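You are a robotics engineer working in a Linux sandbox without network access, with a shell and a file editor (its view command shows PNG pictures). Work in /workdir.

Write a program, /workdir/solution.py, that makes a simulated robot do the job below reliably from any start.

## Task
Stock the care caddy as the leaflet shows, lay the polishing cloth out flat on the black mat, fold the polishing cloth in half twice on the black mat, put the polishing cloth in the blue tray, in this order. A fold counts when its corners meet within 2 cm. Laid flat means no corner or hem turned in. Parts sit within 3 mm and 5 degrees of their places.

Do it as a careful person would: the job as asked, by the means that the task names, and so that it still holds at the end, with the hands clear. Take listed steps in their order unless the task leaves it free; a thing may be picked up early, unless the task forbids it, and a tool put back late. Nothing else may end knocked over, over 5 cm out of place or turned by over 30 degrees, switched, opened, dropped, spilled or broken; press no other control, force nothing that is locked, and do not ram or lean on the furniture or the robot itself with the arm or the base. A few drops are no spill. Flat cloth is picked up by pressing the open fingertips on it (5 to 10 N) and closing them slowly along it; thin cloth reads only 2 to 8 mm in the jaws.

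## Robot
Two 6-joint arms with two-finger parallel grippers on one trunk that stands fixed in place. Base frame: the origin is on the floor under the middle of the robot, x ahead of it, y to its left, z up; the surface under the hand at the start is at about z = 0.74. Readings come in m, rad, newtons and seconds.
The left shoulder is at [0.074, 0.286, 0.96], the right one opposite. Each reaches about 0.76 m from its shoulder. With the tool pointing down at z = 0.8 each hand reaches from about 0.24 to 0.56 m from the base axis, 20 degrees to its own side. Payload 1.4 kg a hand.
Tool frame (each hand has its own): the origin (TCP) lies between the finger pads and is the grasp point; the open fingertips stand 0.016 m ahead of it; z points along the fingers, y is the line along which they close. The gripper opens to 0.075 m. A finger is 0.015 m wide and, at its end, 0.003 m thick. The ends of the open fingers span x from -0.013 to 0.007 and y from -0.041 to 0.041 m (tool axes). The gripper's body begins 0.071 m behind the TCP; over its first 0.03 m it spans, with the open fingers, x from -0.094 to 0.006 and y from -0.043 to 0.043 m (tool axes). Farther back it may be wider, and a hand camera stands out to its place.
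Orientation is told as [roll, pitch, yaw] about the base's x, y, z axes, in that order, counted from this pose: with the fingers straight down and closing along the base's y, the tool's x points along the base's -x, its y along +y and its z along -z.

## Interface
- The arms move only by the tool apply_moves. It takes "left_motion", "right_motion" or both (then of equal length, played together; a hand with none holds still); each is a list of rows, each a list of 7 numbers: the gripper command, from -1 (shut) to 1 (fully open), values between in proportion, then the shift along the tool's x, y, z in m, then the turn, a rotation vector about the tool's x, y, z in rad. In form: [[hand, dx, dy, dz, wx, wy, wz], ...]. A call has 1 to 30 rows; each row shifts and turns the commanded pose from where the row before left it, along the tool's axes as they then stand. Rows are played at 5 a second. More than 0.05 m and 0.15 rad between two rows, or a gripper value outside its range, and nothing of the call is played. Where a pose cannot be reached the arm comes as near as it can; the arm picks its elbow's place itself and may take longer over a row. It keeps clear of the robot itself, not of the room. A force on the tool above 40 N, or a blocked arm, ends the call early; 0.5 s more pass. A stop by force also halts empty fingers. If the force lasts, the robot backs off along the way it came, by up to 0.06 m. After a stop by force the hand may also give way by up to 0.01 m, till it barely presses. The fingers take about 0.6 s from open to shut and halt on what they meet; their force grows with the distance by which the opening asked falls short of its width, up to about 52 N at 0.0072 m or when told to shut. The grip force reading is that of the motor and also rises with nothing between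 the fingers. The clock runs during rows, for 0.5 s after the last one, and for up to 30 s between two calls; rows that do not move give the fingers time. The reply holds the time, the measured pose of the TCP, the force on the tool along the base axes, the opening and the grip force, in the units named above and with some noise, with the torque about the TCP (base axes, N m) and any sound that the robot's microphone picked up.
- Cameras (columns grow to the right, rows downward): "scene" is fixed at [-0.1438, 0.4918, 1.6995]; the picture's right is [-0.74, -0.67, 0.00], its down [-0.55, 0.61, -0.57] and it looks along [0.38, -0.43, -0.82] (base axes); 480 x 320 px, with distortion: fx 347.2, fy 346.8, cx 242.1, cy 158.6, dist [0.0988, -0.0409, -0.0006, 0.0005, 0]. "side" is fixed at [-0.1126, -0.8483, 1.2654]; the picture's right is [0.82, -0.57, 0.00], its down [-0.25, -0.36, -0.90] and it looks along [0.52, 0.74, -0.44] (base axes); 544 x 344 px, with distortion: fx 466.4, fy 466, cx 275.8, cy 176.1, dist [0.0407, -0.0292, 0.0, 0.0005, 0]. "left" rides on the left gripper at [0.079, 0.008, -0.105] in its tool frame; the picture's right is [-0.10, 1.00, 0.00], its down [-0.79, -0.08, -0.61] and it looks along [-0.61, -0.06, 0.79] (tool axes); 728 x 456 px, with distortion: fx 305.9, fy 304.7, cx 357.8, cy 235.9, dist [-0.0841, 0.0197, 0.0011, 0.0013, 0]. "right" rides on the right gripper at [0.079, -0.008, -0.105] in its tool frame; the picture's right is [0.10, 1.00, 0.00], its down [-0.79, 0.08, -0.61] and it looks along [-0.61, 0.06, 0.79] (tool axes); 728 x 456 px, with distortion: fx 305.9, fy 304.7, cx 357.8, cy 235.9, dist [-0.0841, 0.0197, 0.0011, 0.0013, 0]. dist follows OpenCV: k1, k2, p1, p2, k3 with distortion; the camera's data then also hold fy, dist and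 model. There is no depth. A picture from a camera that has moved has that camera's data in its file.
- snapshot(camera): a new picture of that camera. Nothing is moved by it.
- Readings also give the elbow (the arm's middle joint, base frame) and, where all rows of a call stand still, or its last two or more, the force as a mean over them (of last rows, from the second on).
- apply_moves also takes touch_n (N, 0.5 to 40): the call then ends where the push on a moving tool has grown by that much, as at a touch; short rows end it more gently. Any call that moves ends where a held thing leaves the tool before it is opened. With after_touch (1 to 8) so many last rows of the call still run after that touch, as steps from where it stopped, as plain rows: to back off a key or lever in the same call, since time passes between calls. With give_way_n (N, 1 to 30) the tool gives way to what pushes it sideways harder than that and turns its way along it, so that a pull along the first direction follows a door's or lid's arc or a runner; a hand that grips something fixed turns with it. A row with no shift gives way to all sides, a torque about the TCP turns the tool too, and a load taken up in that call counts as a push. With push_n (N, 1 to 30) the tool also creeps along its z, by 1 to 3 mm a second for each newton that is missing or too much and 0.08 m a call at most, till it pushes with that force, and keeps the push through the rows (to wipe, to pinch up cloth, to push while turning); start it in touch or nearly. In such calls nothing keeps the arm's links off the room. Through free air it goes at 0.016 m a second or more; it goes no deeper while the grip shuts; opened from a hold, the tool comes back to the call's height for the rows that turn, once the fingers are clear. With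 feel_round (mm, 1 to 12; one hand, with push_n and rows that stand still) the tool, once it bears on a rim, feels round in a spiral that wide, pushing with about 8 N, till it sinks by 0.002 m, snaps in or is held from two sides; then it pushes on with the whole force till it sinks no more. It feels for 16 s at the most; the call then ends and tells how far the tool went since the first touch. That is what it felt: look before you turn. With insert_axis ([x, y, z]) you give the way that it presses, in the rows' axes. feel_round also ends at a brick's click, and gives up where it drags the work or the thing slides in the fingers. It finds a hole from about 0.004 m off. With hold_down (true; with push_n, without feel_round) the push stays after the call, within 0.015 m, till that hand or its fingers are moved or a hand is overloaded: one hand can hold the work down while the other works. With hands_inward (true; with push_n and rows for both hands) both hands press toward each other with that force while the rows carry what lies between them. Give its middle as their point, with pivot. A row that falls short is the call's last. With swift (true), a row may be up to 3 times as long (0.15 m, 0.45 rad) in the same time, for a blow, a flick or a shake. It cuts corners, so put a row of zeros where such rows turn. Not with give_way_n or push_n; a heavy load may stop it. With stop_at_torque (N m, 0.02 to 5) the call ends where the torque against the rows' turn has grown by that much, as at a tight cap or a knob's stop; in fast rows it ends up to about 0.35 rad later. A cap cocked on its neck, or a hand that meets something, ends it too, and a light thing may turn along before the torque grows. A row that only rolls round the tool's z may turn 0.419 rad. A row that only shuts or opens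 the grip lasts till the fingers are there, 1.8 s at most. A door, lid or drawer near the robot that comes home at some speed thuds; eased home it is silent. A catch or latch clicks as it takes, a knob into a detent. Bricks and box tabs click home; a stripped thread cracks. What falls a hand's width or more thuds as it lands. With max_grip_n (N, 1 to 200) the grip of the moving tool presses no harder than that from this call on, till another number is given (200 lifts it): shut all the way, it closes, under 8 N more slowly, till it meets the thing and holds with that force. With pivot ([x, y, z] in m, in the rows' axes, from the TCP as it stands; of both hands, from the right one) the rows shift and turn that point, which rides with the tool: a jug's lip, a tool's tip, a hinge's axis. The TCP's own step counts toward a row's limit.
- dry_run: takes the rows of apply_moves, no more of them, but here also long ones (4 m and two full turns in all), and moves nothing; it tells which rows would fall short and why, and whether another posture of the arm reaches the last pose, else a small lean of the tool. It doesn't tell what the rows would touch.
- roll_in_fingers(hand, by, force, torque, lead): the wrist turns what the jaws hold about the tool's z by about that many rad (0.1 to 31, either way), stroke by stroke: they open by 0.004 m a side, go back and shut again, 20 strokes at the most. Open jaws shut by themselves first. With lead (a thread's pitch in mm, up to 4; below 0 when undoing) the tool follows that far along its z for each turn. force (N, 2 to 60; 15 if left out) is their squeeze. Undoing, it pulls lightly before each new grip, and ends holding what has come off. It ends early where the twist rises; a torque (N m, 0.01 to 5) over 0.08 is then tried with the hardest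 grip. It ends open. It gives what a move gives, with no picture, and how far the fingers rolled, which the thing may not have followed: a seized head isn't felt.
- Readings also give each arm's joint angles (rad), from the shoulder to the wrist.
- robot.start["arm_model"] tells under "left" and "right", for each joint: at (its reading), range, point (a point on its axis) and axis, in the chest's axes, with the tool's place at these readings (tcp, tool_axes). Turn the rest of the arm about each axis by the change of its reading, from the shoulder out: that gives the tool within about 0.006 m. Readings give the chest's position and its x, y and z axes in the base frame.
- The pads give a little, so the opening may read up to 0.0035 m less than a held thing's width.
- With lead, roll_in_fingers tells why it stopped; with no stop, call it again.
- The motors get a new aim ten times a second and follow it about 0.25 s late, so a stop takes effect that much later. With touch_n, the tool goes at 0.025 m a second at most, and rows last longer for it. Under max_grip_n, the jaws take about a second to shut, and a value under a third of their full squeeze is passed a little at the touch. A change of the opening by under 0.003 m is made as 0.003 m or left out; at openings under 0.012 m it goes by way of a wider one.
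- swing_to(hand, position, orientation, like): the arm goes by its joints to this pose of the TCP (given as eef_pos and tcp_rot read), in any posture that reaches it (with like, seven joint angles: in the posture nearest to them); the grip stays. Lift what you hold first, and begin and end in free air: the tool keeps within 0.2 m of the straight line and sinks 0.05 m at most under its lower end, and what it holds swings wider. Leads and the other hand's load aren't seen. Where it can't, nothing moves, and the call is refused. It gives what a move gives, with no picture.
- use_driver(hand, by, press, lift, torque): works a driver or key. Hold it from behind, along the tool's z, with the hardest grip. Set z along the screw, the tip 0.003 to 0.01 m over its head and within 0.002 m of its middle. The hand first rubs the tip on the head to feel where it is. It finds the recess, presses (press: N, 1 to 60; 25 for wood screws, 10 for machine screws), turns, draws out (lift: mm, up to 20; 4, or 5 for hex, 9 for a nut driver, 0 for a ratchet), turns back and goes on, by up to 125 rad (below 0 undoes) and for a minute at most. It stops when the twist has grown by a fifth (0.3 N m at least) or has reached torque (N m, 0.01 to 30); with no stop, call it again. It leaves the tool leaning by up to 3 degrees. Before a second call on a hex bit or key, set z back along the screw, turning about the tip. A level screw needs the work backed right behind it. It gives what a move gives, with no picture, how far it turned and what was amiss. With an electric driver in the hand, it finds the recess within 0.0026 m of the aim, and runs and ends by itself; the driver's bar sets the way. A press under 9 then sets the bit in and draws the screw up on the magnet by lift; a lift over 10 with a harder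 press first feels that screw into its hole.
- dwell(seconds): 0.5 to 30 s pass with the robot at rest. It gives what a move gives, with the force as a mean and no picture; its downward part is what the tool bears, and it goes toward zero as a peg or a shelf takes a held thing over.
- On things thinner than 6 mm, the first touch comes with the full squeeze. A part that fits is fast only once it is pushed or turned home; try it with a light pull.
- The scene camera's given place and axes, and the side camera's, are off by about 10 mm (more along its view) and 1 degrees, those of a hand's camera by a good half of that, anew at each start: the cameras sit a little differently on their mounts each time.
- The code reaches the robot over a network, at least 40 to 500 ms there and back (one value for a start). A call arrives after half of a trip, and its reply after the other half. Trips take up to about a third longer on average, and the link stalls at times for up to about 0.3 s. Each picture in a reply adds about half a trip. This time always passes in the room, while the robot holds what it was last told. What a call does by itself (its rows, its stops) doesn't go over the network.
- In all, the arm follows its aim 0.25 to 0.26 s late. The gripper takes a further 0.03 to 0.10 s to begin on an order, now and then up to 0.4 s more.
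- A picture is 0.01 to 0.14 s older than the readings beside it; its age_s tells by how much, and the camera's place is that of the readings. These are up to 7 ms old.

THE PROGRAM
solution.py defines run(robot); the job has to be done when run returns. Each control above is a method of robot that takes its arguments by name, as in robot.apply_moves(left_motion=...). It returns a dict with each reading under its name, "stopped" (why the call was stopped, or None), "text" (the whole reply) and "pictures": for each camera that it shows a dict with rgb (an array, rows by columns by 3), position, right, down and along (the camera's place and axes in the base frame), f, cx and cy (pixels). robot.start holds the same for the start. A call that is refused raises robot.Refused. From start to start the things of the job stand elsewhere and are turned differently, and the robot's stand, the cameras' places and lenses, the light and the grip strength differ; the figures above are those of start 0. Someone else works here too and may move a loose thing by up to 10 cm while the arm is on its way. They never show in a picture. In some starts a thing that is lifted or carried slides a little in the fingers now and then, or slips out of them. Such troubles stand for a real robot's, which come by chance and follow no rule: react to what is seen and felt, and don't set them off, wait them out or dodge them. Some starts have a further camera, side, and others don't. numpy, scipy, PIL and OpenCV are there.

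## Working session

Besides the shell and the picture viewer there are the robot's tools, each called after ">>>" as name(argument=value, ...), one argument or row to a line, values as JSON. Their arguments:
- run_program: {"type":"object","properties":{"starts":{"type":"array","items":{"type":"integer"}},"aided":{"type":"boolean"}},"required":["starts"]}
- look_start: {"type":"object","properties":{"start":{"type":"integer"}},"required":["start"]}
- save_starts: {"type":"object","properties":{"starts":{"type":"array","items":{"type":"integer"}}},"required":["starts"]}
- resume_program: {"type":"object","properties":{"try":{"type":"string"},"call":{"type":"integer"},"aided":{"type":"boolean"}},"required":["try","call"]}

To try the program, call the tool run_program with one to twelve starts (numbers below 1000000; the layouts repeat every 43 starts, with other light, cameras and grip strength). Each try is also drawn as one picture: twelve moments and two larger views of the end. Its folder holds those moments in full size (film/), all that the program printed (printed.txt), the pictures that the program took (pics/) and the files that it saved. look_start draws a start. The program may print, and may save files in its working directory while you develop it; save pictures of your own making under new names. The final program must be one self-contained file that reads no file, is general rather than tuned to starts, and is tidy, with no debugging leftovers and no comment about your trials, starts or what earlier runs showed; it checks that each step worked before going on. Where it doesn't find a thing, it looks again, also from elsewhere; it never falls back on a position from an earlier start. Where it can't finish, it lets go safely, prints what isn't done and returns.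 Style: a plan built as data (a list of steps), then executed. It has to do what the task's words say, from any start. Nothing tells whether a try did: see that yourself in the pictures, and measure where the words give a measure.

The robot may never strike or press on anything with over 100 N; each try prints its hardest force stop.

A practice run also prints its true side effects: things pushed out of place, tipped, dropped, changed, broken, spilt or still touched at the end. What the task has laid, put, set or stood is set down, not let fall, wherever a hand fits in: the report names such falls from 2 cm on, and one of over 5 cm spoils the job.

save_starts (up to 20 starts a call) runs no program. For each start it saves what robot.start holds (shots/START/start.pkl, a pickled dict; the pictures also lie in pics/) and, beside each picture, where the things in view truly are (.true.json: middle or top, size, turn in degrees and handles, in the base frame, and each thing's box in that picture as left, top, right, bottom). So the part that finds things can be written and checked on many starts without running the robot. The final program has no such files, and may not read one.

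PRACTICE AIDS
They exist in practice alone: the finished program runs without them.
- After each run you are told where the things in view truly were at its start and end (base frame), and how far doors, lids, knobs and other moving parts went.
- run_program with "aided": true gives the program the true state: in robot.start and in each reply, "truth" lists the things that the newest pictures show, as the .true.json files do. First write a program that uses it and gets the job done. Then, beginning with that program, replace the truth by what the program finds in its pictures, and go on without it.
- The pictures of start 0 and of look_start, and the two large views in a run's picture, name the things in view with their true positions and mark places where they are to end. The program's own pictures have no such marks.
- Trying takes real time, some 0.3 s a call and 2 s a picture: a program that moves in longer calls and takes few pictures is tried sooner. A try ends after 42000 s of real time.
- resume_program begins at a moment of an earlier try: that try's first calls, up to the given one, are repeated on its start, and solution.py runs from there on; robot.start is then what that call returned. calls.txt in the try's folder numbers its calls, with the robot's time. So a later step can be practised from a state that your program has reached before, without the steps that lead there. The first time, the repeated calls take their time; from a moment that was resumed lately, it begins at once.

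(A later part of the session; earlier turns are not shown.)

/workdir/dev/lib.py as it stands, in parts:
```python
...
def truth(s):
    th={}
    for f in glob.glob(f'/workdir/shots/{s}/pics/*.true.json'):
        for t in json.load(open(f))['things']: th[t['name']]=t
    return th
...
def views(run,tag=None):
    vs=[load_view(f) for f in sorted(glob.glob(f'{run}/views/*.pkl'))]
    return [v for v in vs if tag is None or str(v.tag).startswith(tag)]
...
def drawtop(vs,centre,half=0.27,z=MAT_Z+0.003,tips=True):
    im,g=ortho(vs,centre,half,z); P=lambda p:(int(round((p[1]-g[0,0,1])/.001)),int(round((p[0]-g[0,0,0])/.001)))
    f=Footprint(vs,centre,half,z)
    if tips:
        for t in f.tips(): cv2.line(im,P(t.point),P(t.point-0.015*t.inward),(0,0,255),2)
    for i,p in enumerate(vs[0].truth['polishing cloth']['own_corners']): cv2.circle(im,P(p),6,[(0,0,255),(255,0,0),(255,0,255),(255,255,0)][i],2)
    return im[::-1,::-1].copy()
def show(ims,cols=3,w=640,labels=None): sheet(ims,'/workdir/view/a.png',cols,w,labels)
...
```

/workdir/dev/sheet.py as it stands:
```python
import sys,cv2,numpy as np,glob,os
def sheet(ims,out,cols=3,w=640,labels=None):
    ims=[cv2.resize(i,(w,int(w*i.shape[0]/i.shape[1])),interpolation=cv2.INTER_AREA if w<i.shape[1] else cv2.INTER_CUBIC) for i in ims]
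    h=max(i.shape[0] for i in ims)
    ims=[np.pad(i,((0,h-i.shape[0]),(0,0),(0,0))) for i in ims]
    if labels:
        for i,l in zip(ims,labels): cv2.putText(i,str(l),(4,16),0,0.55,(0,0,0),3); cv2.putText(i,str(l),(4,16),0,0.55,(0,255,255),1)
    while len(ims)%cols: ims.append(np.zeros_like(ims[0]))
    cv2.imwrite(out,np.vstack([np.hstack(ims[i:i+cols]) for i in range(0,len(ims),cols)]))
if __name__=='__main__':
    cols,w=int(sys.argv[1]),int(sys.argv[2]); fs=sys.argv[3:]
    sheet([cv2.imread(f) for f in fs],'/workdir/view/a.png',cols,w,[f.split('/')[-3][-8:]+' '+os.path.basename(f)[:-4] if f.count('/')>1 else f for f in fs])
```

```bash
cd /workdir; for s in 0 1 2 3 4 5 6 7 8 9 10 11; do echo "== $s"; grep -E "variant|OVER|FLAT|pair|drape|stretch|Error|Trouble|fold|pinch|note" runs/011_start$s/log.txt | sed -E 's/ L \[.*\]\] / /' | cut -c1-150; done
```

```text
== 0
[12 t12.4 r33] variant False 0.001 0.045 0.026
[14 t17.1 r43] drape 0.39377394001852173 left [ 0.342  0.94  -0.   ]
[20 t30.8 r156] pinch -> ['left'] 0.19
[27 t45.3 r277] OVER area 0.0210 0.26
[27 t45.3 r277]   pair 3 2 True 4.3 (np.float64(0.52), -1, [array([41., -4.]), array([75., -4.])])
[33 t59.7 r386] pinch -> ['left', 'right'] 0.2
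[37 t65.5 r437] stretch -> 0.23862391656520304 0.21
[43 t76.4 r516] OVER area 0.0225 0.29
[43 t76.4 r517]   pair 3 2 True 4.4 (np.float64(0.5), -1, [array([64., -2.]), array([66., -2.])])
[49 t91.3 r583] pinch -> ['right'] 0.22
[54 t98.0 r641] pinch -> ['left'] 0.2
[57 t102.9 r685] stretch -> 0.22895331091684787 0.2
[63 t114.0 r765] OVER area 0.0227 0.29
[63 t114.0 r766]   pair 3 2 True 4.36 (np.float64(0.47), -1, [array([-77.,  -2.]), array([41., -2.])])
[65 t118.5 r773]    note apply_moves {} {'right hand out of reach, approached as far as the arm can': 'row 2 (row 2: the arm would meet the other arm;
[66 t119.4 r775]    note apply_moves {} {'right hand out of reach, approached as far as the arm can': 'row 1 (row 1: the arm would meet the other arm;
[67 t120.2 r776]    note apply_moves {} {'right hand out of reach, approached as far as the arm can': 'row 1 (row 1: the arm would meet the other arm;
    held = self.pinch({side: grasps[side] for side in missed},
  File "solution.py", line 1176, in pinch
    raise Trouble("a hand could not get to where it was sent")
<run_path>.Trouble: a hand could not get to where it was sent
== 1
[12 t12.6 r33] variant True 0.001 0.035 0.02
[14 t17.7 r43] drape 0.7564448924476672 left [ 0.643  0.766 -0.   ]
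[20 t32.1 r143] pinch -> ['left'] 0.21
[27 t47.0 r245] OVER area 0.0178 0.23
[27 t47.0 r246]   pair 3 2 True 3.99 None
[27 t47.0 r246]   pair 1 2 True 3.99 None
[27 t47.0 r247]   pair 1 3 False 2.01 (np.float64(0.76), 1, [array([33.,  7.]), array([-22., -49.])])
[34 t60.4 r296] pinch -> ['left', 'right'] 0.2
[44 t71.2 r365] stretch -> 0.3752239399690753 0.21
[51 t84.2 r435] OVER area 0.0329 0.39
[51 t84.2 r436]   pair 0 3 True 4.39 (np.float64(0.57), -1, [array([62., 37.]), array([44., 37.])])
[57 t99.1 r506] pinch -> ['left', 'right'] 0.37
[60 t104.4 r538] stretch -> 0.24619401958101 0.15
[67 t119.0 r616] OVER area 0.0565 0.68
[67 t119.0 r616]   pair 3 0 True 4.41 (np.float64(0.05), -1, [array([-40.,   4.]), array([46.,  4.])])
[73 t128.7 r657] pinch -> ['left', 'right'] 0.65
[76 t134.2 r700] stretch -> 0.24734567292500323 0.13
[83 t157.1 r877] OVER area 0.0513 0.63
[83 t157.1 r877]   pair 2 1 True 4.45 (np.float64(0.51), 1, [array([ 54., -11.]), array([129., -11.])])
[89 t173.4 r957] pinch -> ['left'] 0.61
[94 t180.8 r1003] pinch -> ['right'] 0.58
[96 t184.6 r1029] stretch -> 0.24795095859265237 0.16
[103 t200.1 r1107] OVER area 0.0643 0.78
[103 t200.1 r1107]   pair 3 0 True 4.42 (np.float64(0.16), -1, [array([-34.,  -0.]), array([42., -0.])])
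[109 t214.3 r1178] pinch -> ['left', 'right'] 0.72
[112 t219.3 r1209] stretch -> 0.2604472014312439 0.15
[119 t232.1 r1279] OVER area 0.0556 0.68
[119 t232.1 r1279]   pair 2 1 True 4.46 (np.float64(0.44), 1, [array([49.,  3.]), array([135.,   3.])])
[125 t243.9 r1326] pinch -> ['left', 'right'] 0.62
[128 t248.5 r1351] stretch -> 0.257001252784521 0.12
[135 t268.6 r1450] OVER area 0.0770 0.93
[135 t268.6 r1451]   pair 3 0 True 4.38 (np.float64(0.05), -1, [array([-44.,  -1.]), array([48., -1.])])
[141 t278.5 r1495] pinch -> ['right'] 0.91
[146 t290.1 r1576] pinch -> ['left'] 0.86
[149 t296.0 r1614] stretch -> 0.24981339453130227 0.11
[156 t309.4 r1692] OVER area 0.0615 0.76
== 2
[12 t16.6 r43] variant False 0.009 0.05 0.018
[14 t22.2 r53] drape 0.4134668039564152 left [ 0.342  0.94  -0.   ]
[20 t38.7 r176] pinch -> ['left'] 0.19
[27 t56.7 r290] OVER area 0.0181 0.23
[27 t56.7 r291]   pair 3 None False 0.63 (np.float64(0.4), 1, [array([-99.,  11.]), array([-49.,  11.])])
[32 t72.8 r367]    note apply_moves {} {'stopped': 'stopped in row 3 (right hand): the held thing left the tool; the commanded pose is now the measure
[33 t74.3 r377] pinch -> [] 0.23
[39 t93.3 r522] pinch -> ['left', 'right'] 0.2
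[42 t98.6 r565] stretch -> 0.22382194766326183 0.13
[48 t110.0 r641] OVER area 0.0281 0.32
[48 t110.0 r642]   pair 3 None False 1.26 (np.float64(0.94), -1, [array([-77., -22.]), array([-57., -22.])])
[54 t127.3 r717] pinch -> ['left', 'right'] 0.31
[61 t136.9 r786] stretch -> 0.36840453257394734 0.21
[67 t149.3 r847] OVER area 0.0381 0.48
[67 t149.3 r847]   pair 3 2 True 4.3 (np.float64(0.92), 1, [array([ 17., -28.]), array([-33., -41.])])
[73 t167.1 r947] pinch -> ['left', 'right'] 0.48
[77 t173.7 r987] stretch -> 0.2509184658140858 0.16
[83 t185.6 r1045] OVER area 0.0570 0.69
[83 t185.6 r1046]   pair 3 2 True 4.28 (np.float64(0.61), 1, [array([48.,  2.]), array([139.,   2.])])
[88 t198.1 r1078]    note apply_moves {} {'stopped': 'stopped in row 4 (left hand): the held thing left the tool; the commanded pose is now the measur
[89 t199.9 r1085] pinch -> [] 0.69
[95 t213.9 r1147] pinch -> ['left', 'right'] 0.63
[97 t218.7 r1179] stretch -> 0.23342575481022163 0.18
[103 t231.6 r1231] OVER area 0.0441 0.56
[103 t231.6 r1231]   pair 3 2 True 4.23 (np.float64(0.73), 1, [array([45., -0.]), array([137.,  -0.])])
[109 t254.7 r1317] pinch -> ['right'] 0.52
[114 t263.7 r1364] pinch -> ['left'] 0.53
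[115 t267.6 r1386] stretch -> 0.22279934381829264 0.18
[121 t280.2 r1439] OVER area 0.0358 0.46
[121 t280.2 r1439]   pair 0 3 True 4.2 None
[121 t280.2 r1440]   pair 3 2 True 4.11 (np.float64(0.69), 1, [array([21., -9.]), array([-33., -21.])])
[127 t293.7 r1485] pinch -> ['left', 'right'] 0.45
[131 t300.6 r1520] stretch -> 0.2501126065889731 0.13
[137 t312.4 r1564] OVER area 0.0459 0.57
[137 t312.4 r1564]   pair 3 2 True 4.28 (np.float64(0.43), 1, [array([33., 22.]), array([138.,  -0.])])
[143 t331.1 r1641] pinch -> ['right'] 0.57
[148 t344.3 r1722] pinch -> ['left'] 0.57
[150 t348.9 r1748] stretch -> 0.239743165488086 0.17
[156 t362.1 r1797] OVER area 0.0512 0.63
== 3
[12 t16.2 r35] variant True 0.009 0.045 0.026
[14 t22.4 r45] drape 0.6482620300152118 left [ 0.342  0.94  -0.   ]
[20 t43.8 r165] pinch -> ['left'] 0.2
[27 t59.6 r247] OVER area 0.0370 0.46
[27 t59.6 r247]   pair 3 1 False 2.51 (np.float64(0.32), -1, [array([90., 22.]), array([83., 22.])])
[33 t78.3 r341] pinch -> ['left', 'right'] 0.41
[37 t85.1 r390] stretch -> 0.3201841065767057 0.22
[44 t101.3 r476] OVER area 0.0460 0.56
[44 t101.3 r476]   pair None 1 False 1.54 (np.float64(0.24), -1, [array([-85.,  -6.]), array([91., -6.])])
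[50 t113.8 r520] pinch -> ['left', 'right'] 0.52
[56 t123.3 r580] stretch -> 0.3990011840914458 0.14
[63 t137.3 r664] OVER area 0.0255 0.33
[63 t137.3 r665]   pair 3 2 True 4.27 (np.float64(0.56), 1, [array([-74., -29.]), array([-40., -29.])])
[69 t150.1 r721] pinch -> ['left', 'right'] 0.29
[73 t156.7 r770] stretch -> 0.23331130954224827 0.14
[80 t171.8 r866] OVER area 0.0291 0.39
[80 t171.8 r866]   pair 3 2 True 4.24 (np.float64(1.12), 1, [array([-131.,   -0.]), array([-26.,  -0.])])
[86 t191.1 r948] pinch -> ['left', 'right'] 0.35
[89 t197.1 r986] stretch -> 0.2357162293656708 0.13
[96 t213.3 r1062] OVER area 0.0473 0.57
[96 t213.3 r1063]   pair 2 1 True 4.36 (np.float64(1.33), -1, [array([-45., -81.]), array([-62., -81.])])
[103 t229.7 r1115] pinch -> ['left', 'right'] 0.58
[107 t237.6 r1159] stretch -> 0.23312396168844565 0.14
[114 t253.3 r1227] OVER area 0.0571 0.69
[114 t253.3 r1227]   pair 1 0 True 4.25 (np.float64(1.75), 1, [array([  1., -87.]), array([-48., -92.])])
[121 t271.2 r1270] pinch -> ['left', 'right'] 0.71
[126 t280.6 r1319] stretch -> 0.25055053607907607 0.17
[133 t296.5 r1397] OVER area 0.0638 0.79
[133 t296.5 r1398]   pair 0 3 True 4.33 (np.float64(1.74), 1, [array([48., 87.]), array([-1., 87.])])
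[141 t330.3 r1521] pinch -> ['left', 'right'] 0.75
[145 t338.3 r1572] stretch -> 0.22639657110395342 0.15
[152 t353.3 r1648] OVER area 0.0619 0.76
== 4
[12 t12.4 r30] variant False 0.001 0.035 0.02
[14 t17.3 r39] drape 0.399719757715306 left [ 0.342  0.94  -0.   ]
[19 t29.8 r137]    note apply_moves {} {'stopped': 'stopped in row 5 (left hand): the held thing left the tool; the commanded pose is now the measured
[20 t31.0 r145] pinch -> [] 0.25
[25 t42.6 r221] pinch -> ['left'] 0.25
[32 t57.3 r307] OVER area 0.0187 0.22
[32 t57.3 r308]   pair 3 2 True 4.23 (np.float64(0.72), -1, [array([69., 30.]), array([44., 30.])])
[38 t72.4 r396] pinch -> ['left', 'right'] 0.19
[43 t78.9 r447] stretch -> 0.2719053195002283 0.19
[49 t89.3 r512] OVER area 0.0311 0.38
[49 t89.3 r512]   pair 3 2 True 4.41 (np.float64(0.22), -1, [array([-69.,   4.]), array([40.,  4.])])
[55 t102.7 r584] pinch -> ['left', 'right'] 0.34
[59 t108.2 r618] stretch -> 0.2737515193452399 0.11
[65 t116.8 r669] OVER area 0.0700 0.83
[65 t116.8 r670]   pair 3 2 True 4.43 (np.float64(0.2), -1, [array([-66.,   1.]), array([42.,  1.])])
[71 t130.8 r749] pinch -> ['left', 'right'] 0.76
[75 t136.5 r788] stretch -> 0.27236072720940896 0.12
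[81 t145.2 r841] OVER area 0.0761 0.91
[81 t145.2 r841]   pair 3 2 True 4.44 (np.float64(0.13), -1, [array([-35.,  -0.]), array([47., -0.])])
[87 t158.4 r909] pinch -> ['left', 'right'] 0.86
[91 t164.2 r942] stretch -> 0.2850207400851668 0.16
[97 t174.4 r995] OVER area 0.0790 0.96
[97 t174.4 r995]   pair 0 1 True 4.37 (np.float64(0.63), 1, [array([-129.,   -0.]), array([143.,  -0.])])
[103 t190.9 r1062] pinch -> ['left', 'right'] 0.85
[106 t196.1 r1090] stretch -> 0.2665193183953652 0.15
[112 t207.5 r1139] OVER area 0.0611 0.74
[112 t207.5 r1139]   pair 3 2 True 4.39 (np.float64(0.09), -1, [array([-42.,  -8.]), array([47., -8.])])
[118 t216.4 r1179]    note apply_moves {} {'stopped': 'stopped in row 3 (left hand): the held thing left the tool; the commanded pose is now the measu
[118 t216.4 r1179] pinch -> ['right'] 0.74
[123 t222.5 r1217] pinch -> ['left'] 0.74
[126 t227.3 r1246] stretch -> 0.24652181843820994 0.13
[132 t241.2 r1322] OVER area 0.0593 0.7
[132 t241.2 r1323]   pair 3 2 True 4.31 (np.float64(0.13), -1, [array([-37.,   1.]), array([56.,  1.])])
[137 t253.3 r1366]    note apply_moves {} {'stopped': 'stopped in row 5 (right hand): the held thing left the tool; the commanded pose is now the meas
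[138 t254.5 r1372] pinch -> [] 0.68
[144 t275.4 r1519] pinch -> ['left', 'right'] 0.64
[147 t280.7 r1552] stretch -> 0.24952735152421787 0.15
[153 t295.3 r1649] OVER area 0.0511 0.61
== 5
[12 t17.0 r43] variant True 0.001 0.05 0.018
[14 t23.8 r54] drape 0.7524288144468045 left [ 0.643  0.766 -0.   ]
[20 t43.2 r151] pinch -> ['left'] 0.18
[27 t60.0 r255] OVER area 0.0251 0.32
[27 t60.0 r256]   pair 2 None False 1.38 (np.float64(0.73), 1, [array([43., 60.]), array([107.,  60.])])
[29 t66.7 r262]    note apply_moves {} {'left hand out of reach, approached as far as the arm can': 'row 5 (row 5: the arm would meet the other arm; s
[35 t77.6 r312] pinch -> ['left', 'right'] 0.28
[39 t84.9 r358] stretch -> 0.24091143639831647 0.12
[46 t99.4 r441] OVER area 0.0536 0.63
[46 t99.4 r441]   pair 3 None False 1.36 (np.float64(0.6), -1, [array([-86., -49.]), array([-88., -49.])])
[53 t120.7 r526] pinch -> ['left', 'right'] 0.56
[59 t130.3 r580] stretch -> 0.4009171434463683 0.18
[66 t146.6 r663] OVER area 0.0359 0.46
[66 t146.6 r663]   pair 3 None False 1.29 (np.float64(0.11), -1, [array([-60.,  -0.]), array([65., -0.])])
[71 t157.8 r698]    note apply_moves {} {'stopped': 'stopped in row 5 (left hand): the held thing left the tool; the commanded pose is now the measure
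[72 t159.4 r707] pinch -> [] 0.46
[78 t178.7 r828] pinch -> ['left', 'right'] 0.37
[82 t185.8 r884] stretch -> 0.3463436320082243 0.18
[89 t199.3 r974] OVER area 0.0362 0.45
[89 t199.3 r975]   pair 3 2 True 4.21 (np.float64(0.29), 1, [array([-114.,  -33.]), array([-33., -40.])])
[95 t217.6 r1067] pinch -> ['left', 'right'] 0.37
[98 t223.6 r1107] stretch -> 0.2365224413598455 0.19
[105 t238.8 r1191] OVER area 0.0294 0.37
[105 t238.8 r1191]   pair None 1 False 1.38 (np.float64(0.39), -1, [array([-94.,  24.]), array([102.,  24.])])
[110 t256.1 r1247]    note apply_moves {} {'stopped': 'stopped in row 5 (right hand): the held thing left the tool; the commanded pose is now the meas
[111 t257.7 r1256] pinch -> [] 0.38
[117 t267.9 r1314] pinch -> ['left', 'right'] 0.37
[123 t276.8 r1373] stretch -> 0.39117635652307686 0.19
[130 t291.6 r1456] OVER area 0.0398 0.5
[130 t291.6 r1457]   pair 3 1 False 2.39 (np.float64(0.14), -1, [array([-75.,   1.]), array([73.,  1.])])
[135 t302.3 r1486]    note apply_moves {} {'stopped': 'stopped in row 3 (left hand): the held thing left the tool; the commanded pose is now the measu
[136 t303.9 r1495] pinch -> [] 0.51
[142 t314.1 r1538] pinch -> ['left', 'right'] 0.44
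[145 t319.8 r1574] stretch -> 0.35095109106871114 0.3
[152 t333.5 r1656] OVER area 0.0383 0.49
[152 t333.5 r1657]   pair 3 None False 1.02 (np.float64(0.31), 1, [array([-113.,  -47.]), array([-33., -47.])])
[157 t344.2 r1690]    note apply_moves {} {'stopped': 'stopped in row 4 (left hand): the held thing left the tool; the commanded pose is now the measu
[158 t345.8 r1697] pinch -> [] 0.49
[164 t360.5 r1793] pinch -> ['left', 'right'] 0.38
[167 t366.3 r1831] stretch -> 0.20485224056671927 0.16
[174 t381.6 r1911] OVER area 0.0431 0.54
== 6
[12 t12.5 r30] variant False 0.009 0.045 0.026
[14 t17.5 r39] drape 0.6686633531864141 left [ 0.643  0.766 -0.   ]
[20 t31.4 r158] pinch -> ['left'] 0.2
[27 t46.0 r278] OVER area 0.0152 0.19
[27 t46.0 r278]   pair None 1 False 0.45 (np.float64(0.77), 1, [array([48., 13.]), array([12.,  5.])])
[29 t51.9 r285]    note apply_moves {} {'left hand out of reach, approached as far as the arm can': 'row 11 (row 11: the arm would meet the other arm;
[32 t53.2 r290]    note apply_moves {} {'left hand out of reach, approached as far as the arm can': 'row 1 (row 1: the arm would meet the other arm; s
[34 t56.9 r300]    note apply_moves {} {'left hand out of reach, approached as far as the arm can': 'row 1 (row 1: the arm would meet the other arm; s
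[34 t56.9 r300] pinch -> [] 0.2
[35 t57.6 r302]    note apply_moves {} {'stopped': 'stopped in row 1 (left hand): the arm was blocked (arm near the other arm); the commanded pose is 
[36 t58.3 r303]    note apply_moves {} {'stopped': 'stopped in row 1 (left hand): the arm was blocked (arm near the other arm); the commanded pose is 
[37 t59.0 r304]    note apply_moves {} {'stopped': 'stopped in row 1 (left hand): the arm was blocked (arm near the other arm); the commanded pose is 
    held = self.pinch({side: grasps[side] for side in missed},
  File "solution.py", line 1176, in pinch
    raise Trouble("a hand could not get to where it was sent")
<run_path>.Trouble: a hand could not get to where it was sent
== 7
[12 t14.0 r33] variant True 0.009 0.035 0.02
[14 t19.3 r42] drape 0.3870160233086329 left [ 0.342  0.94  -0.   ]
[20 t29.5 r105] pinch -> ['left'] 0.21
[27 t44.6 r181] OVER area 0.0302 0.38
[27 t44.6 r182]   pair 3 2 True 4.29 (np.float64(0.69), 1, [array([-111.,  -23.]), array([-30., -23.])])
[35 t67.8 r272] pinch -> ['left', 'right'] 0.37
[38 t72.7 r299] stretch -> 0.20342857567708578 0.14
[45 t86.4 r368] OVER area 0.0724 0.88
[45 t86.4 r368]   pair 0 3 True 4.26 (np.float64(1.02), -1, [array([-23.,  83.]), array([45., 83.])])
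[53 t111.1 r465] pinch -> ['left', 'right'] 0.82
[56 t117.3 r506] stretch -> 0.24782974752916387 0.15
[63 t129.5 r568] OVER area 0.0569 0.67
[63 t129.5 r569]   pair 3 0 True 4.41 (np.float64(0.31), -1, [array([-47.,   2.]), array([26.,  2.])])
[69 t153.7 r706] pinch -> ['left', 'right'] 0.62
[72 t159.2 r744] stretch -> 0.2571433669277905 0.09
[79 t171.7 r820] OVER area 0.0522 0.61
[79 t171.7 r821]   pair 3 0 True 4.28 (np.float64(0.39), -1, [array([-28.,  -1.]), array([45., -1.])])
[80 t174.6 r824]    note apply_moves {} {'left hand out of reach, approached as far as the arm can': 'row 4 (row 4: the arm would meet the other arm; 
[81 t175.6 r826]    note apply_moves {} {'left hand out of reach, approached as far as the arm can': 'row 1 (row 1: the arm would meet the other arm; 
[82 t176.6 r827]    note apply_moves {} {'left hand out of reach, approached as far as the arm can': 'row 1 (row 1: the arm would meet the other arm; 
    held = self.pinch({side: grasps[side] for side in missed},
  File "solution.py", line 1176, in pinch
    raise Trouble("a hand could not get to where it was sent")
<run_path>.Trouble: a hand could not get to where it was sent
== 8
[12 t12.1 r29] variant False 0.001 0.05 0.018
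[14 t16.8 r37] drape 1.3839706520635149 left [ 0.643  0.766 -0.   ]
[20 t26.2 r77] pinch -> ['left'] 0.18
[27 t41.8 r156] OVER area 0.0340 0.46
[27 t41.8 r156]   pair 1 3 False 2.45 (np.float64(0.45), 1, [array([-89.,  35.]), array([124.,  35.])])
[33 t57.0 r247] pinch -> ['left', 'right'] 0.42
[37 t62.2 r285] stretch -> 0.31877203898243245 0.32
[43 t72.9 r341] OVER area 0.0440 0.54
[43 t72.9 r341]   pair 0 3 True 4.36 (np.float64(0.46), -1, [array([-58.,  31.]), array([32., 31.])])
[49 t83.4 r386] pinch -> ['left', 'right'] 0.5
[52 t88.3 r420] stretch -> 0.241805618201223 0.11
[58 t97.8 r476] OVER area 0.0573 0.7
[58 t97.8 r477]   pair 3 0 True 4.34 (np.float64(0.21), -1, [array([-32.,   6.]), array([59.,  6.])])
[64 t111.0 r559] pinch -> ['left', 'right'] 0.64
[67 t116.4 r595] stretch -> 0.2633637053562769 0.11
[73 t125.9 r653] OVER area 0.0402 0.5
[73 t125.9 r653]   pair 2 1 True 4.4 (np.float64(0.32), 1, [array([-134.,  -11.]), array([-47., -11.])])
[78 t134.1 r679]    note apply_moves {} {'stopped': 'stopped in row 3 (left hand): the held thing left the tool; the commanded pose is now the measure
[79 t135.3 r684] pinch -> [] 0.5
[85 t142.4 r727] pinch -> ['left', 'right'] 0.33
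[87 t146.2 r754] stretch -> 0.23888373200651 0.15
[93 t158.3 r818] OVER area 0.0685 0.83
[93 t158.3 r819]   pair 3 0 True 4.44 (np.float64(0.18), -1, [array([-48.,  -0.]), array([38., -0.])])
[99 t167.5 r863] pinch -> ['left', 'right'] 0.74
[102 t172.6 r903] stretch -> 0.24774196477680704 0.13
[108 t182.1 r958] OVER area 0.0555 0.69
[108 t182.1 r958]   pair 3 0 True 4.38 (np.float64(0.21), -1, [array([-35.,   0.]), array([61.,  0.])])
[114 t191.6 r1001] pinch -> ['left', 'right'] 0.62
[117 t197.3 r1043] stretch -> 0.26472800715219463 0.13
[123 t206.8 r1096] OVER area 0.0445 0.54
[123 t206.8 r1096]   pair 3 0 True 4.26 (np.float64(0.27), -1, [array([-18., -11.]), array([55., -4.])])
[129 t215.2 r1133] pinch -> ['left', 'right'] 0.5
[132 t220.2 r1164] stretch -> 0.24149789234629115 0.14
[138 t229.5 r1208] OVER area 0.0460 0.54
== 9
[12 t15.4 r41] variant True 0.001 0.045 0.026
[14 t21.2 r50] drape 1.1896533666910125 left [ 0.342  0.94  -0.   ]
[20 t32.3 r93] pinch -> ['left'] 0.18
[27 t49.7 r190] OVER area 0.0361 0.44
[27 t49.7 r191]   pair None 3 False 1.42 (np.float64(0.38), 1, [array([-109.,   20.]), array([-39.,  20.])])
[33 t66.7 r285] pinch -> ['left', 'right'] 0.32
[37 t73.0 r336] stretch -> 0.3101820077051044 0.25
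[44 t87.5 r420] OVER area 0.0334 0.41
[44 t87.5 r421]   pair 3 0 True 4.35 (np.float64(0.35), -1, [array([-33., -57.]), array([-62., -29.])])
[50 t99.2 r475] pinch -> ['left', 'right'] 0.39
[53 t105.1 r518] stretch -> 0.22822200371461104 0.13
[60 t131.3 r690] OVER area 0.0573 0.7
[60 t131.3 r691]   pair 0 2 False 2.51 (np.float64(0.5), -1, [array([-97., -45.]), array([-93., -45.])])
[66 t143.4 r740] pinch -> ['left', 'right'] 0.58
[72 t152.2 r806] stretch -> 0.3563122947201624 0.15
[79 t168.2 r906] OVER area 0.0335 0.43
[79 t168.2 r906]   pair 3 2 True 4.37 (np.float64(0.58), 1, [array([34., 31.]), array([84., 31.])])
[85 t179.3 r954] pinch -> ['left', 'right'] 0.38
[88 t184.3 r987] stretch -> 0.2618502089109398 0.23
[95 t204.5 r1100] OVER area 0.0320 0.41
[95 t204.5 r1100]   pair 3 2 True 4.35 (np.float64(0.93), 1, [array([10., -2.]), array([-72.,  -2.])])
[101 t222.5 r1187] pinch -> ['left', 'right'] 0.37
[104 t228.4 r1218] stretch -> 0.22898769921820405 0.19
[111 t243.4 r1294] OVER area 0.0345 0.44
[111 t243.4 r1294]   pair 0 2 False 2.35 (np.float64(0.28), -1, [array([-85., -33.]), array([-71., -33.])])
[117 t255.4 r1339] pinch -> ['left', 'right'] 0.41
[122 t263.0 r1389] stretch -> 0.36512985983368196 0.15
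[129 t278.4 r1483] OVER area 0.0228 0.3
[129 t278.4 r1484]   pair 2 0 False 2.31 (np.float64(0.2), -1, [array([-79.,   3.]), array([-79.,   3.])])
[135 t291.9 r1533] pinch -> ['left', 'right'] 0.26
[139 t298.2 r1578] stretch -> 0.36997827334314853 0.12
[146 t314.6 r1675] OVER area 0.0222 0.29
== 10
[12 t13.1 r35] variant False 0.009 0.035 0.02
[14 t18.1 r45] drape 0.805933397366086 left [ 0.643  0.766 -0.   ]
[20 t33.6 r127] pinch -> ['left'] 0.26
[27 t53.0 r231] OVER area 0.0390 0.5
[27 t53.0 r231]   pair 0 2 False 2.51 (np.float64(0.57), 1, [array([-100.,   40.]), array([33., 53.])])
[33 t68.8 r301] pinch -> ['left', 'right'] 0.43
[37 t74.6 r343] stretch -> 0.36450581474300486 0.16
[43 t84.8 r405] OVER area 0.0269 0.34
[43 t84.8 r405]   pair 0 None False 1.32 (np.float64(0.42), 1, [array([-68.,  -1.]), array([68., -1.])])
[48 t92.2 r433]    note apply_moves {} {'stopped': 'stopped in row 4 (right hand): the held thing left the tool; the commanded pose is now the measure
[49 t93.4 r440] pinch -> [] 0.34
[54 t104.0 r504]    note apply_moves {} {'stopped': 'stopped in row 5 (right hand): the held thing left the tool; the commanded pose is now the measur
[55 t105.2 r511] pinch -> [] 0.33
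[58 t107.5 r516] OVER area 0.0272 0.33
[58 t107.5 r516]   pair 1 0 True 4.04 (np.float64(0.8), -1, [array([-5., 19.]), array([18., 27.])])
[64 t121.0 r603] pinch -> ['left'] 0.33
[69 t128.1 r655] pinch -> [] 0.32
[75 t135.1 r690] OVER area 0.0277 0.35
[75 t135.1 r690]   pair 0 1 True 4.22 (np.float64(0.71), -1, [array([-6., 28.]), array([33., 34.])])
[81 t149.1 r796] pinch -> ['left', 'right'] 0.35
[85 t154.7 r840] stretch -> 0.2470701278441978 0.17
[91 t164.4 r907] OVER area 0.0473 0.57
[91 t164.4 r908]   pair 0 1 True 4.33 (np.float64(0.21), -1, [array([-42.,  -3.]), array([31., -3.])])
[97 t178.0 r984] pinch -> ['left'] 0.56
[102 t194.4 r1132] pinch -> ['right'] 0.53
[105 t200.0 r1169] stretch -> 0.2453545653178416 0.13
[111 t209.3 r1228] OVER area 0.0509 0.62
[111 t209.3 r1228]   pair 3 2 True 4.41 (np.float64(0.46), 1, [array([-142.,    8.]), array([-46.,   8.])])
[117 t221.2 r1266] pinch -> ['right'] 0.62
[122 t228.5 r1309] pinch -> [] 0.61
[128 t237.5 r1335] OVER area 0.0509 0.62
[128 t237.5 r1336]   pair 0 1 True 4.32 (np.float64(0.1), -1, [array([-48.,  12.]), array([40., 12.])])
[134 t247.3 r1375] pinch -> ['left'] 0.6
[139 t253.7 r1422] pinch -> [] 0.59
[145 t260.0 r1447] OVER area 0.0488 0.6
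== 11
[12 t12.8 r32] variant True 0.009 0.05 0.018
[14 t17.5 r42] drape 0.39151762610604585 left [ 0.342  0.94  -0.   ]
[20 t31.7 r119] pinch -> ['left'] 0.22
[27 t46.2 r205] OVER area 0.0292 0.37
[27 t46.2 r206]   pair 1 3 False 2.39 (np.float64(0.24), -1, [array([-67.,  13.]), array([93., 13.])])
[33 t60.2 r302] pinch -> ['left', 'right'] 0.31
[38 t66.6 r356] stretch -> 0.30891821132627323 0.14
[45 t85.0 r465] OVER area 0.0257 0.32
[45 t85.0 r465]   pair 2 1 True 4.07 (np.float64(0.64), 1, [array([47., 20.]), array([43., 20.])])
[51 t100.2 r544] pinch -> ['left', 'right'] 0.28
[54 t104.6 r579] stretch -> 0.2185423417813952 0.16
[61 t117.6 r666] OVER area 0.0278 0.34
[61 t117.6 r666]   pair 2 1 True 4.19 (np.float64(0.52), 1, [array([37.,  5.]), array([115.,   5.])])
[67 t133.2 r765] pinch -> ['left', 'right'] 0.3
[71 t139.2 r810] stretch -> 0.23793882317113152 0.15
[78 t152.6 r898] OVER area 0.0254 0.33
[78 t152.6 r899]   pair 1 3 False 2.21 (np.float64(0.37), -1, [array([-86., -21.]), array([109., -21.])])
[84 t168.6 r981] pinch -> ['left', 'right'] 0.29
[90 t175.6 r1034] stretch -> 0.3370178035587383 0.21
[97 t190.0 r1107] OVER area 0.0304 0.37
[97 t190.0 r1108]   pair 3 2 True 4.09 None
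[97 t190.0 r1108]   pair 3 None False 1.45 (np.float64(0.2), -1, [array([-92.,  -2.]), array([87., -2.])])
[103 t204.8 r1172] pinch -> ['left', 'right'] 0.35
[108 t211.4 r1212] stretch -> 0.3808429765516866 0.2
[115 t224.0 r1271] OVER area 0.0338 0.41
[115 t224.0 r1271]   pair None 1 False 1.45 (np.float64(0.07), -1, [array([-65.,  -1.]), array([53., -1.])])
[121 t237.5 r1341] pinch -> ['left', 'right'] 0.35
[125 t243.4 r1389] stretch -> 0.3121510156230456 0.22
[132 t260.0 r1486] OVER area 0.0337 0.42
[132 t260.0 r1487]   drape None 0.5025960343615875 left [ 0.342  0.94  -0.   ]
[138 t278.0 r1565] pinch -> ['left'] 0.41
[145 t293.6 r1647] OVER area 0.0285 0.36
```

```bash
cd /workdir && cat > dev/seq.py <<'E'
from lib import *
run=sys.argv[1]; ims=[];labs=[]; N=int(os.environ.get('N',8))
for s in sys.argv[2:]:
    vs=views(f'runs/{run}_start{s}','over'); row=[]
    for a,b in zip(vs[::2],vs[1::2]): row.append((drawtop([a,b],a.mat,0.26),f'{s}:{a.name[:3]} {a.truth["polishing cloth"]["lies_open"]}'))
    row=row[:N]+[(np.zeros((521,521,3),np.uint8),'')]*(N-len(row))
    ims+=[r[0] for r in row]; labs+=[r[1] for r in row]
show(ims,int(os.environ.get('C',N)),int(os.environ.get('W',250)),labs)
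E
C=4 W=400 ./py dev/seq.py 011 1 4
```

```text
(no output)
```

View /workdir/view/a.png

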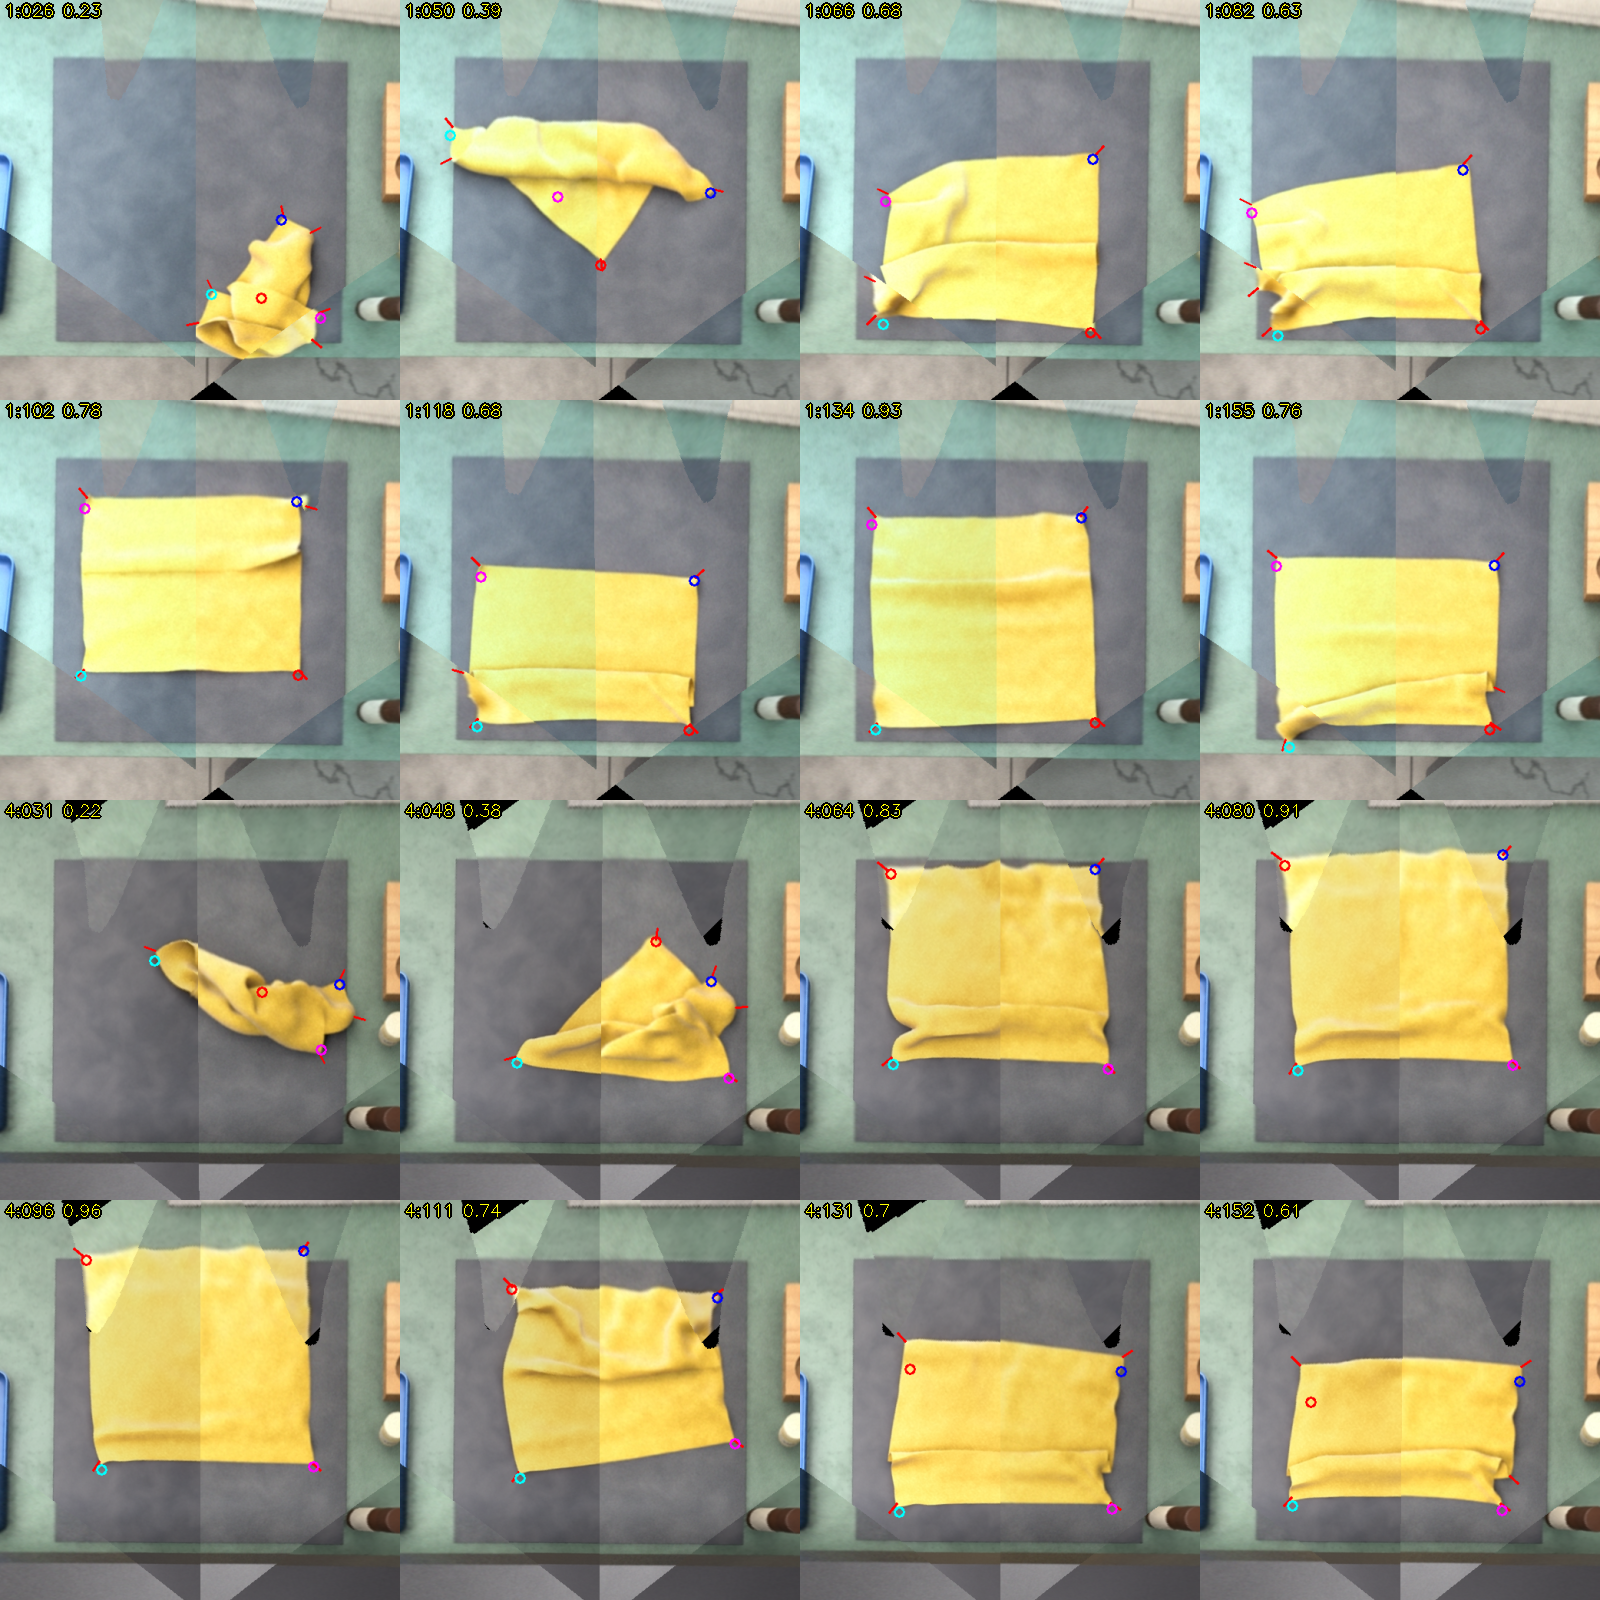

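```bash
cd /workdir && C=8 W=250 ./py dev/seq.py 011 2 3 5 8 9 10 11
```

```text
(no output)
```

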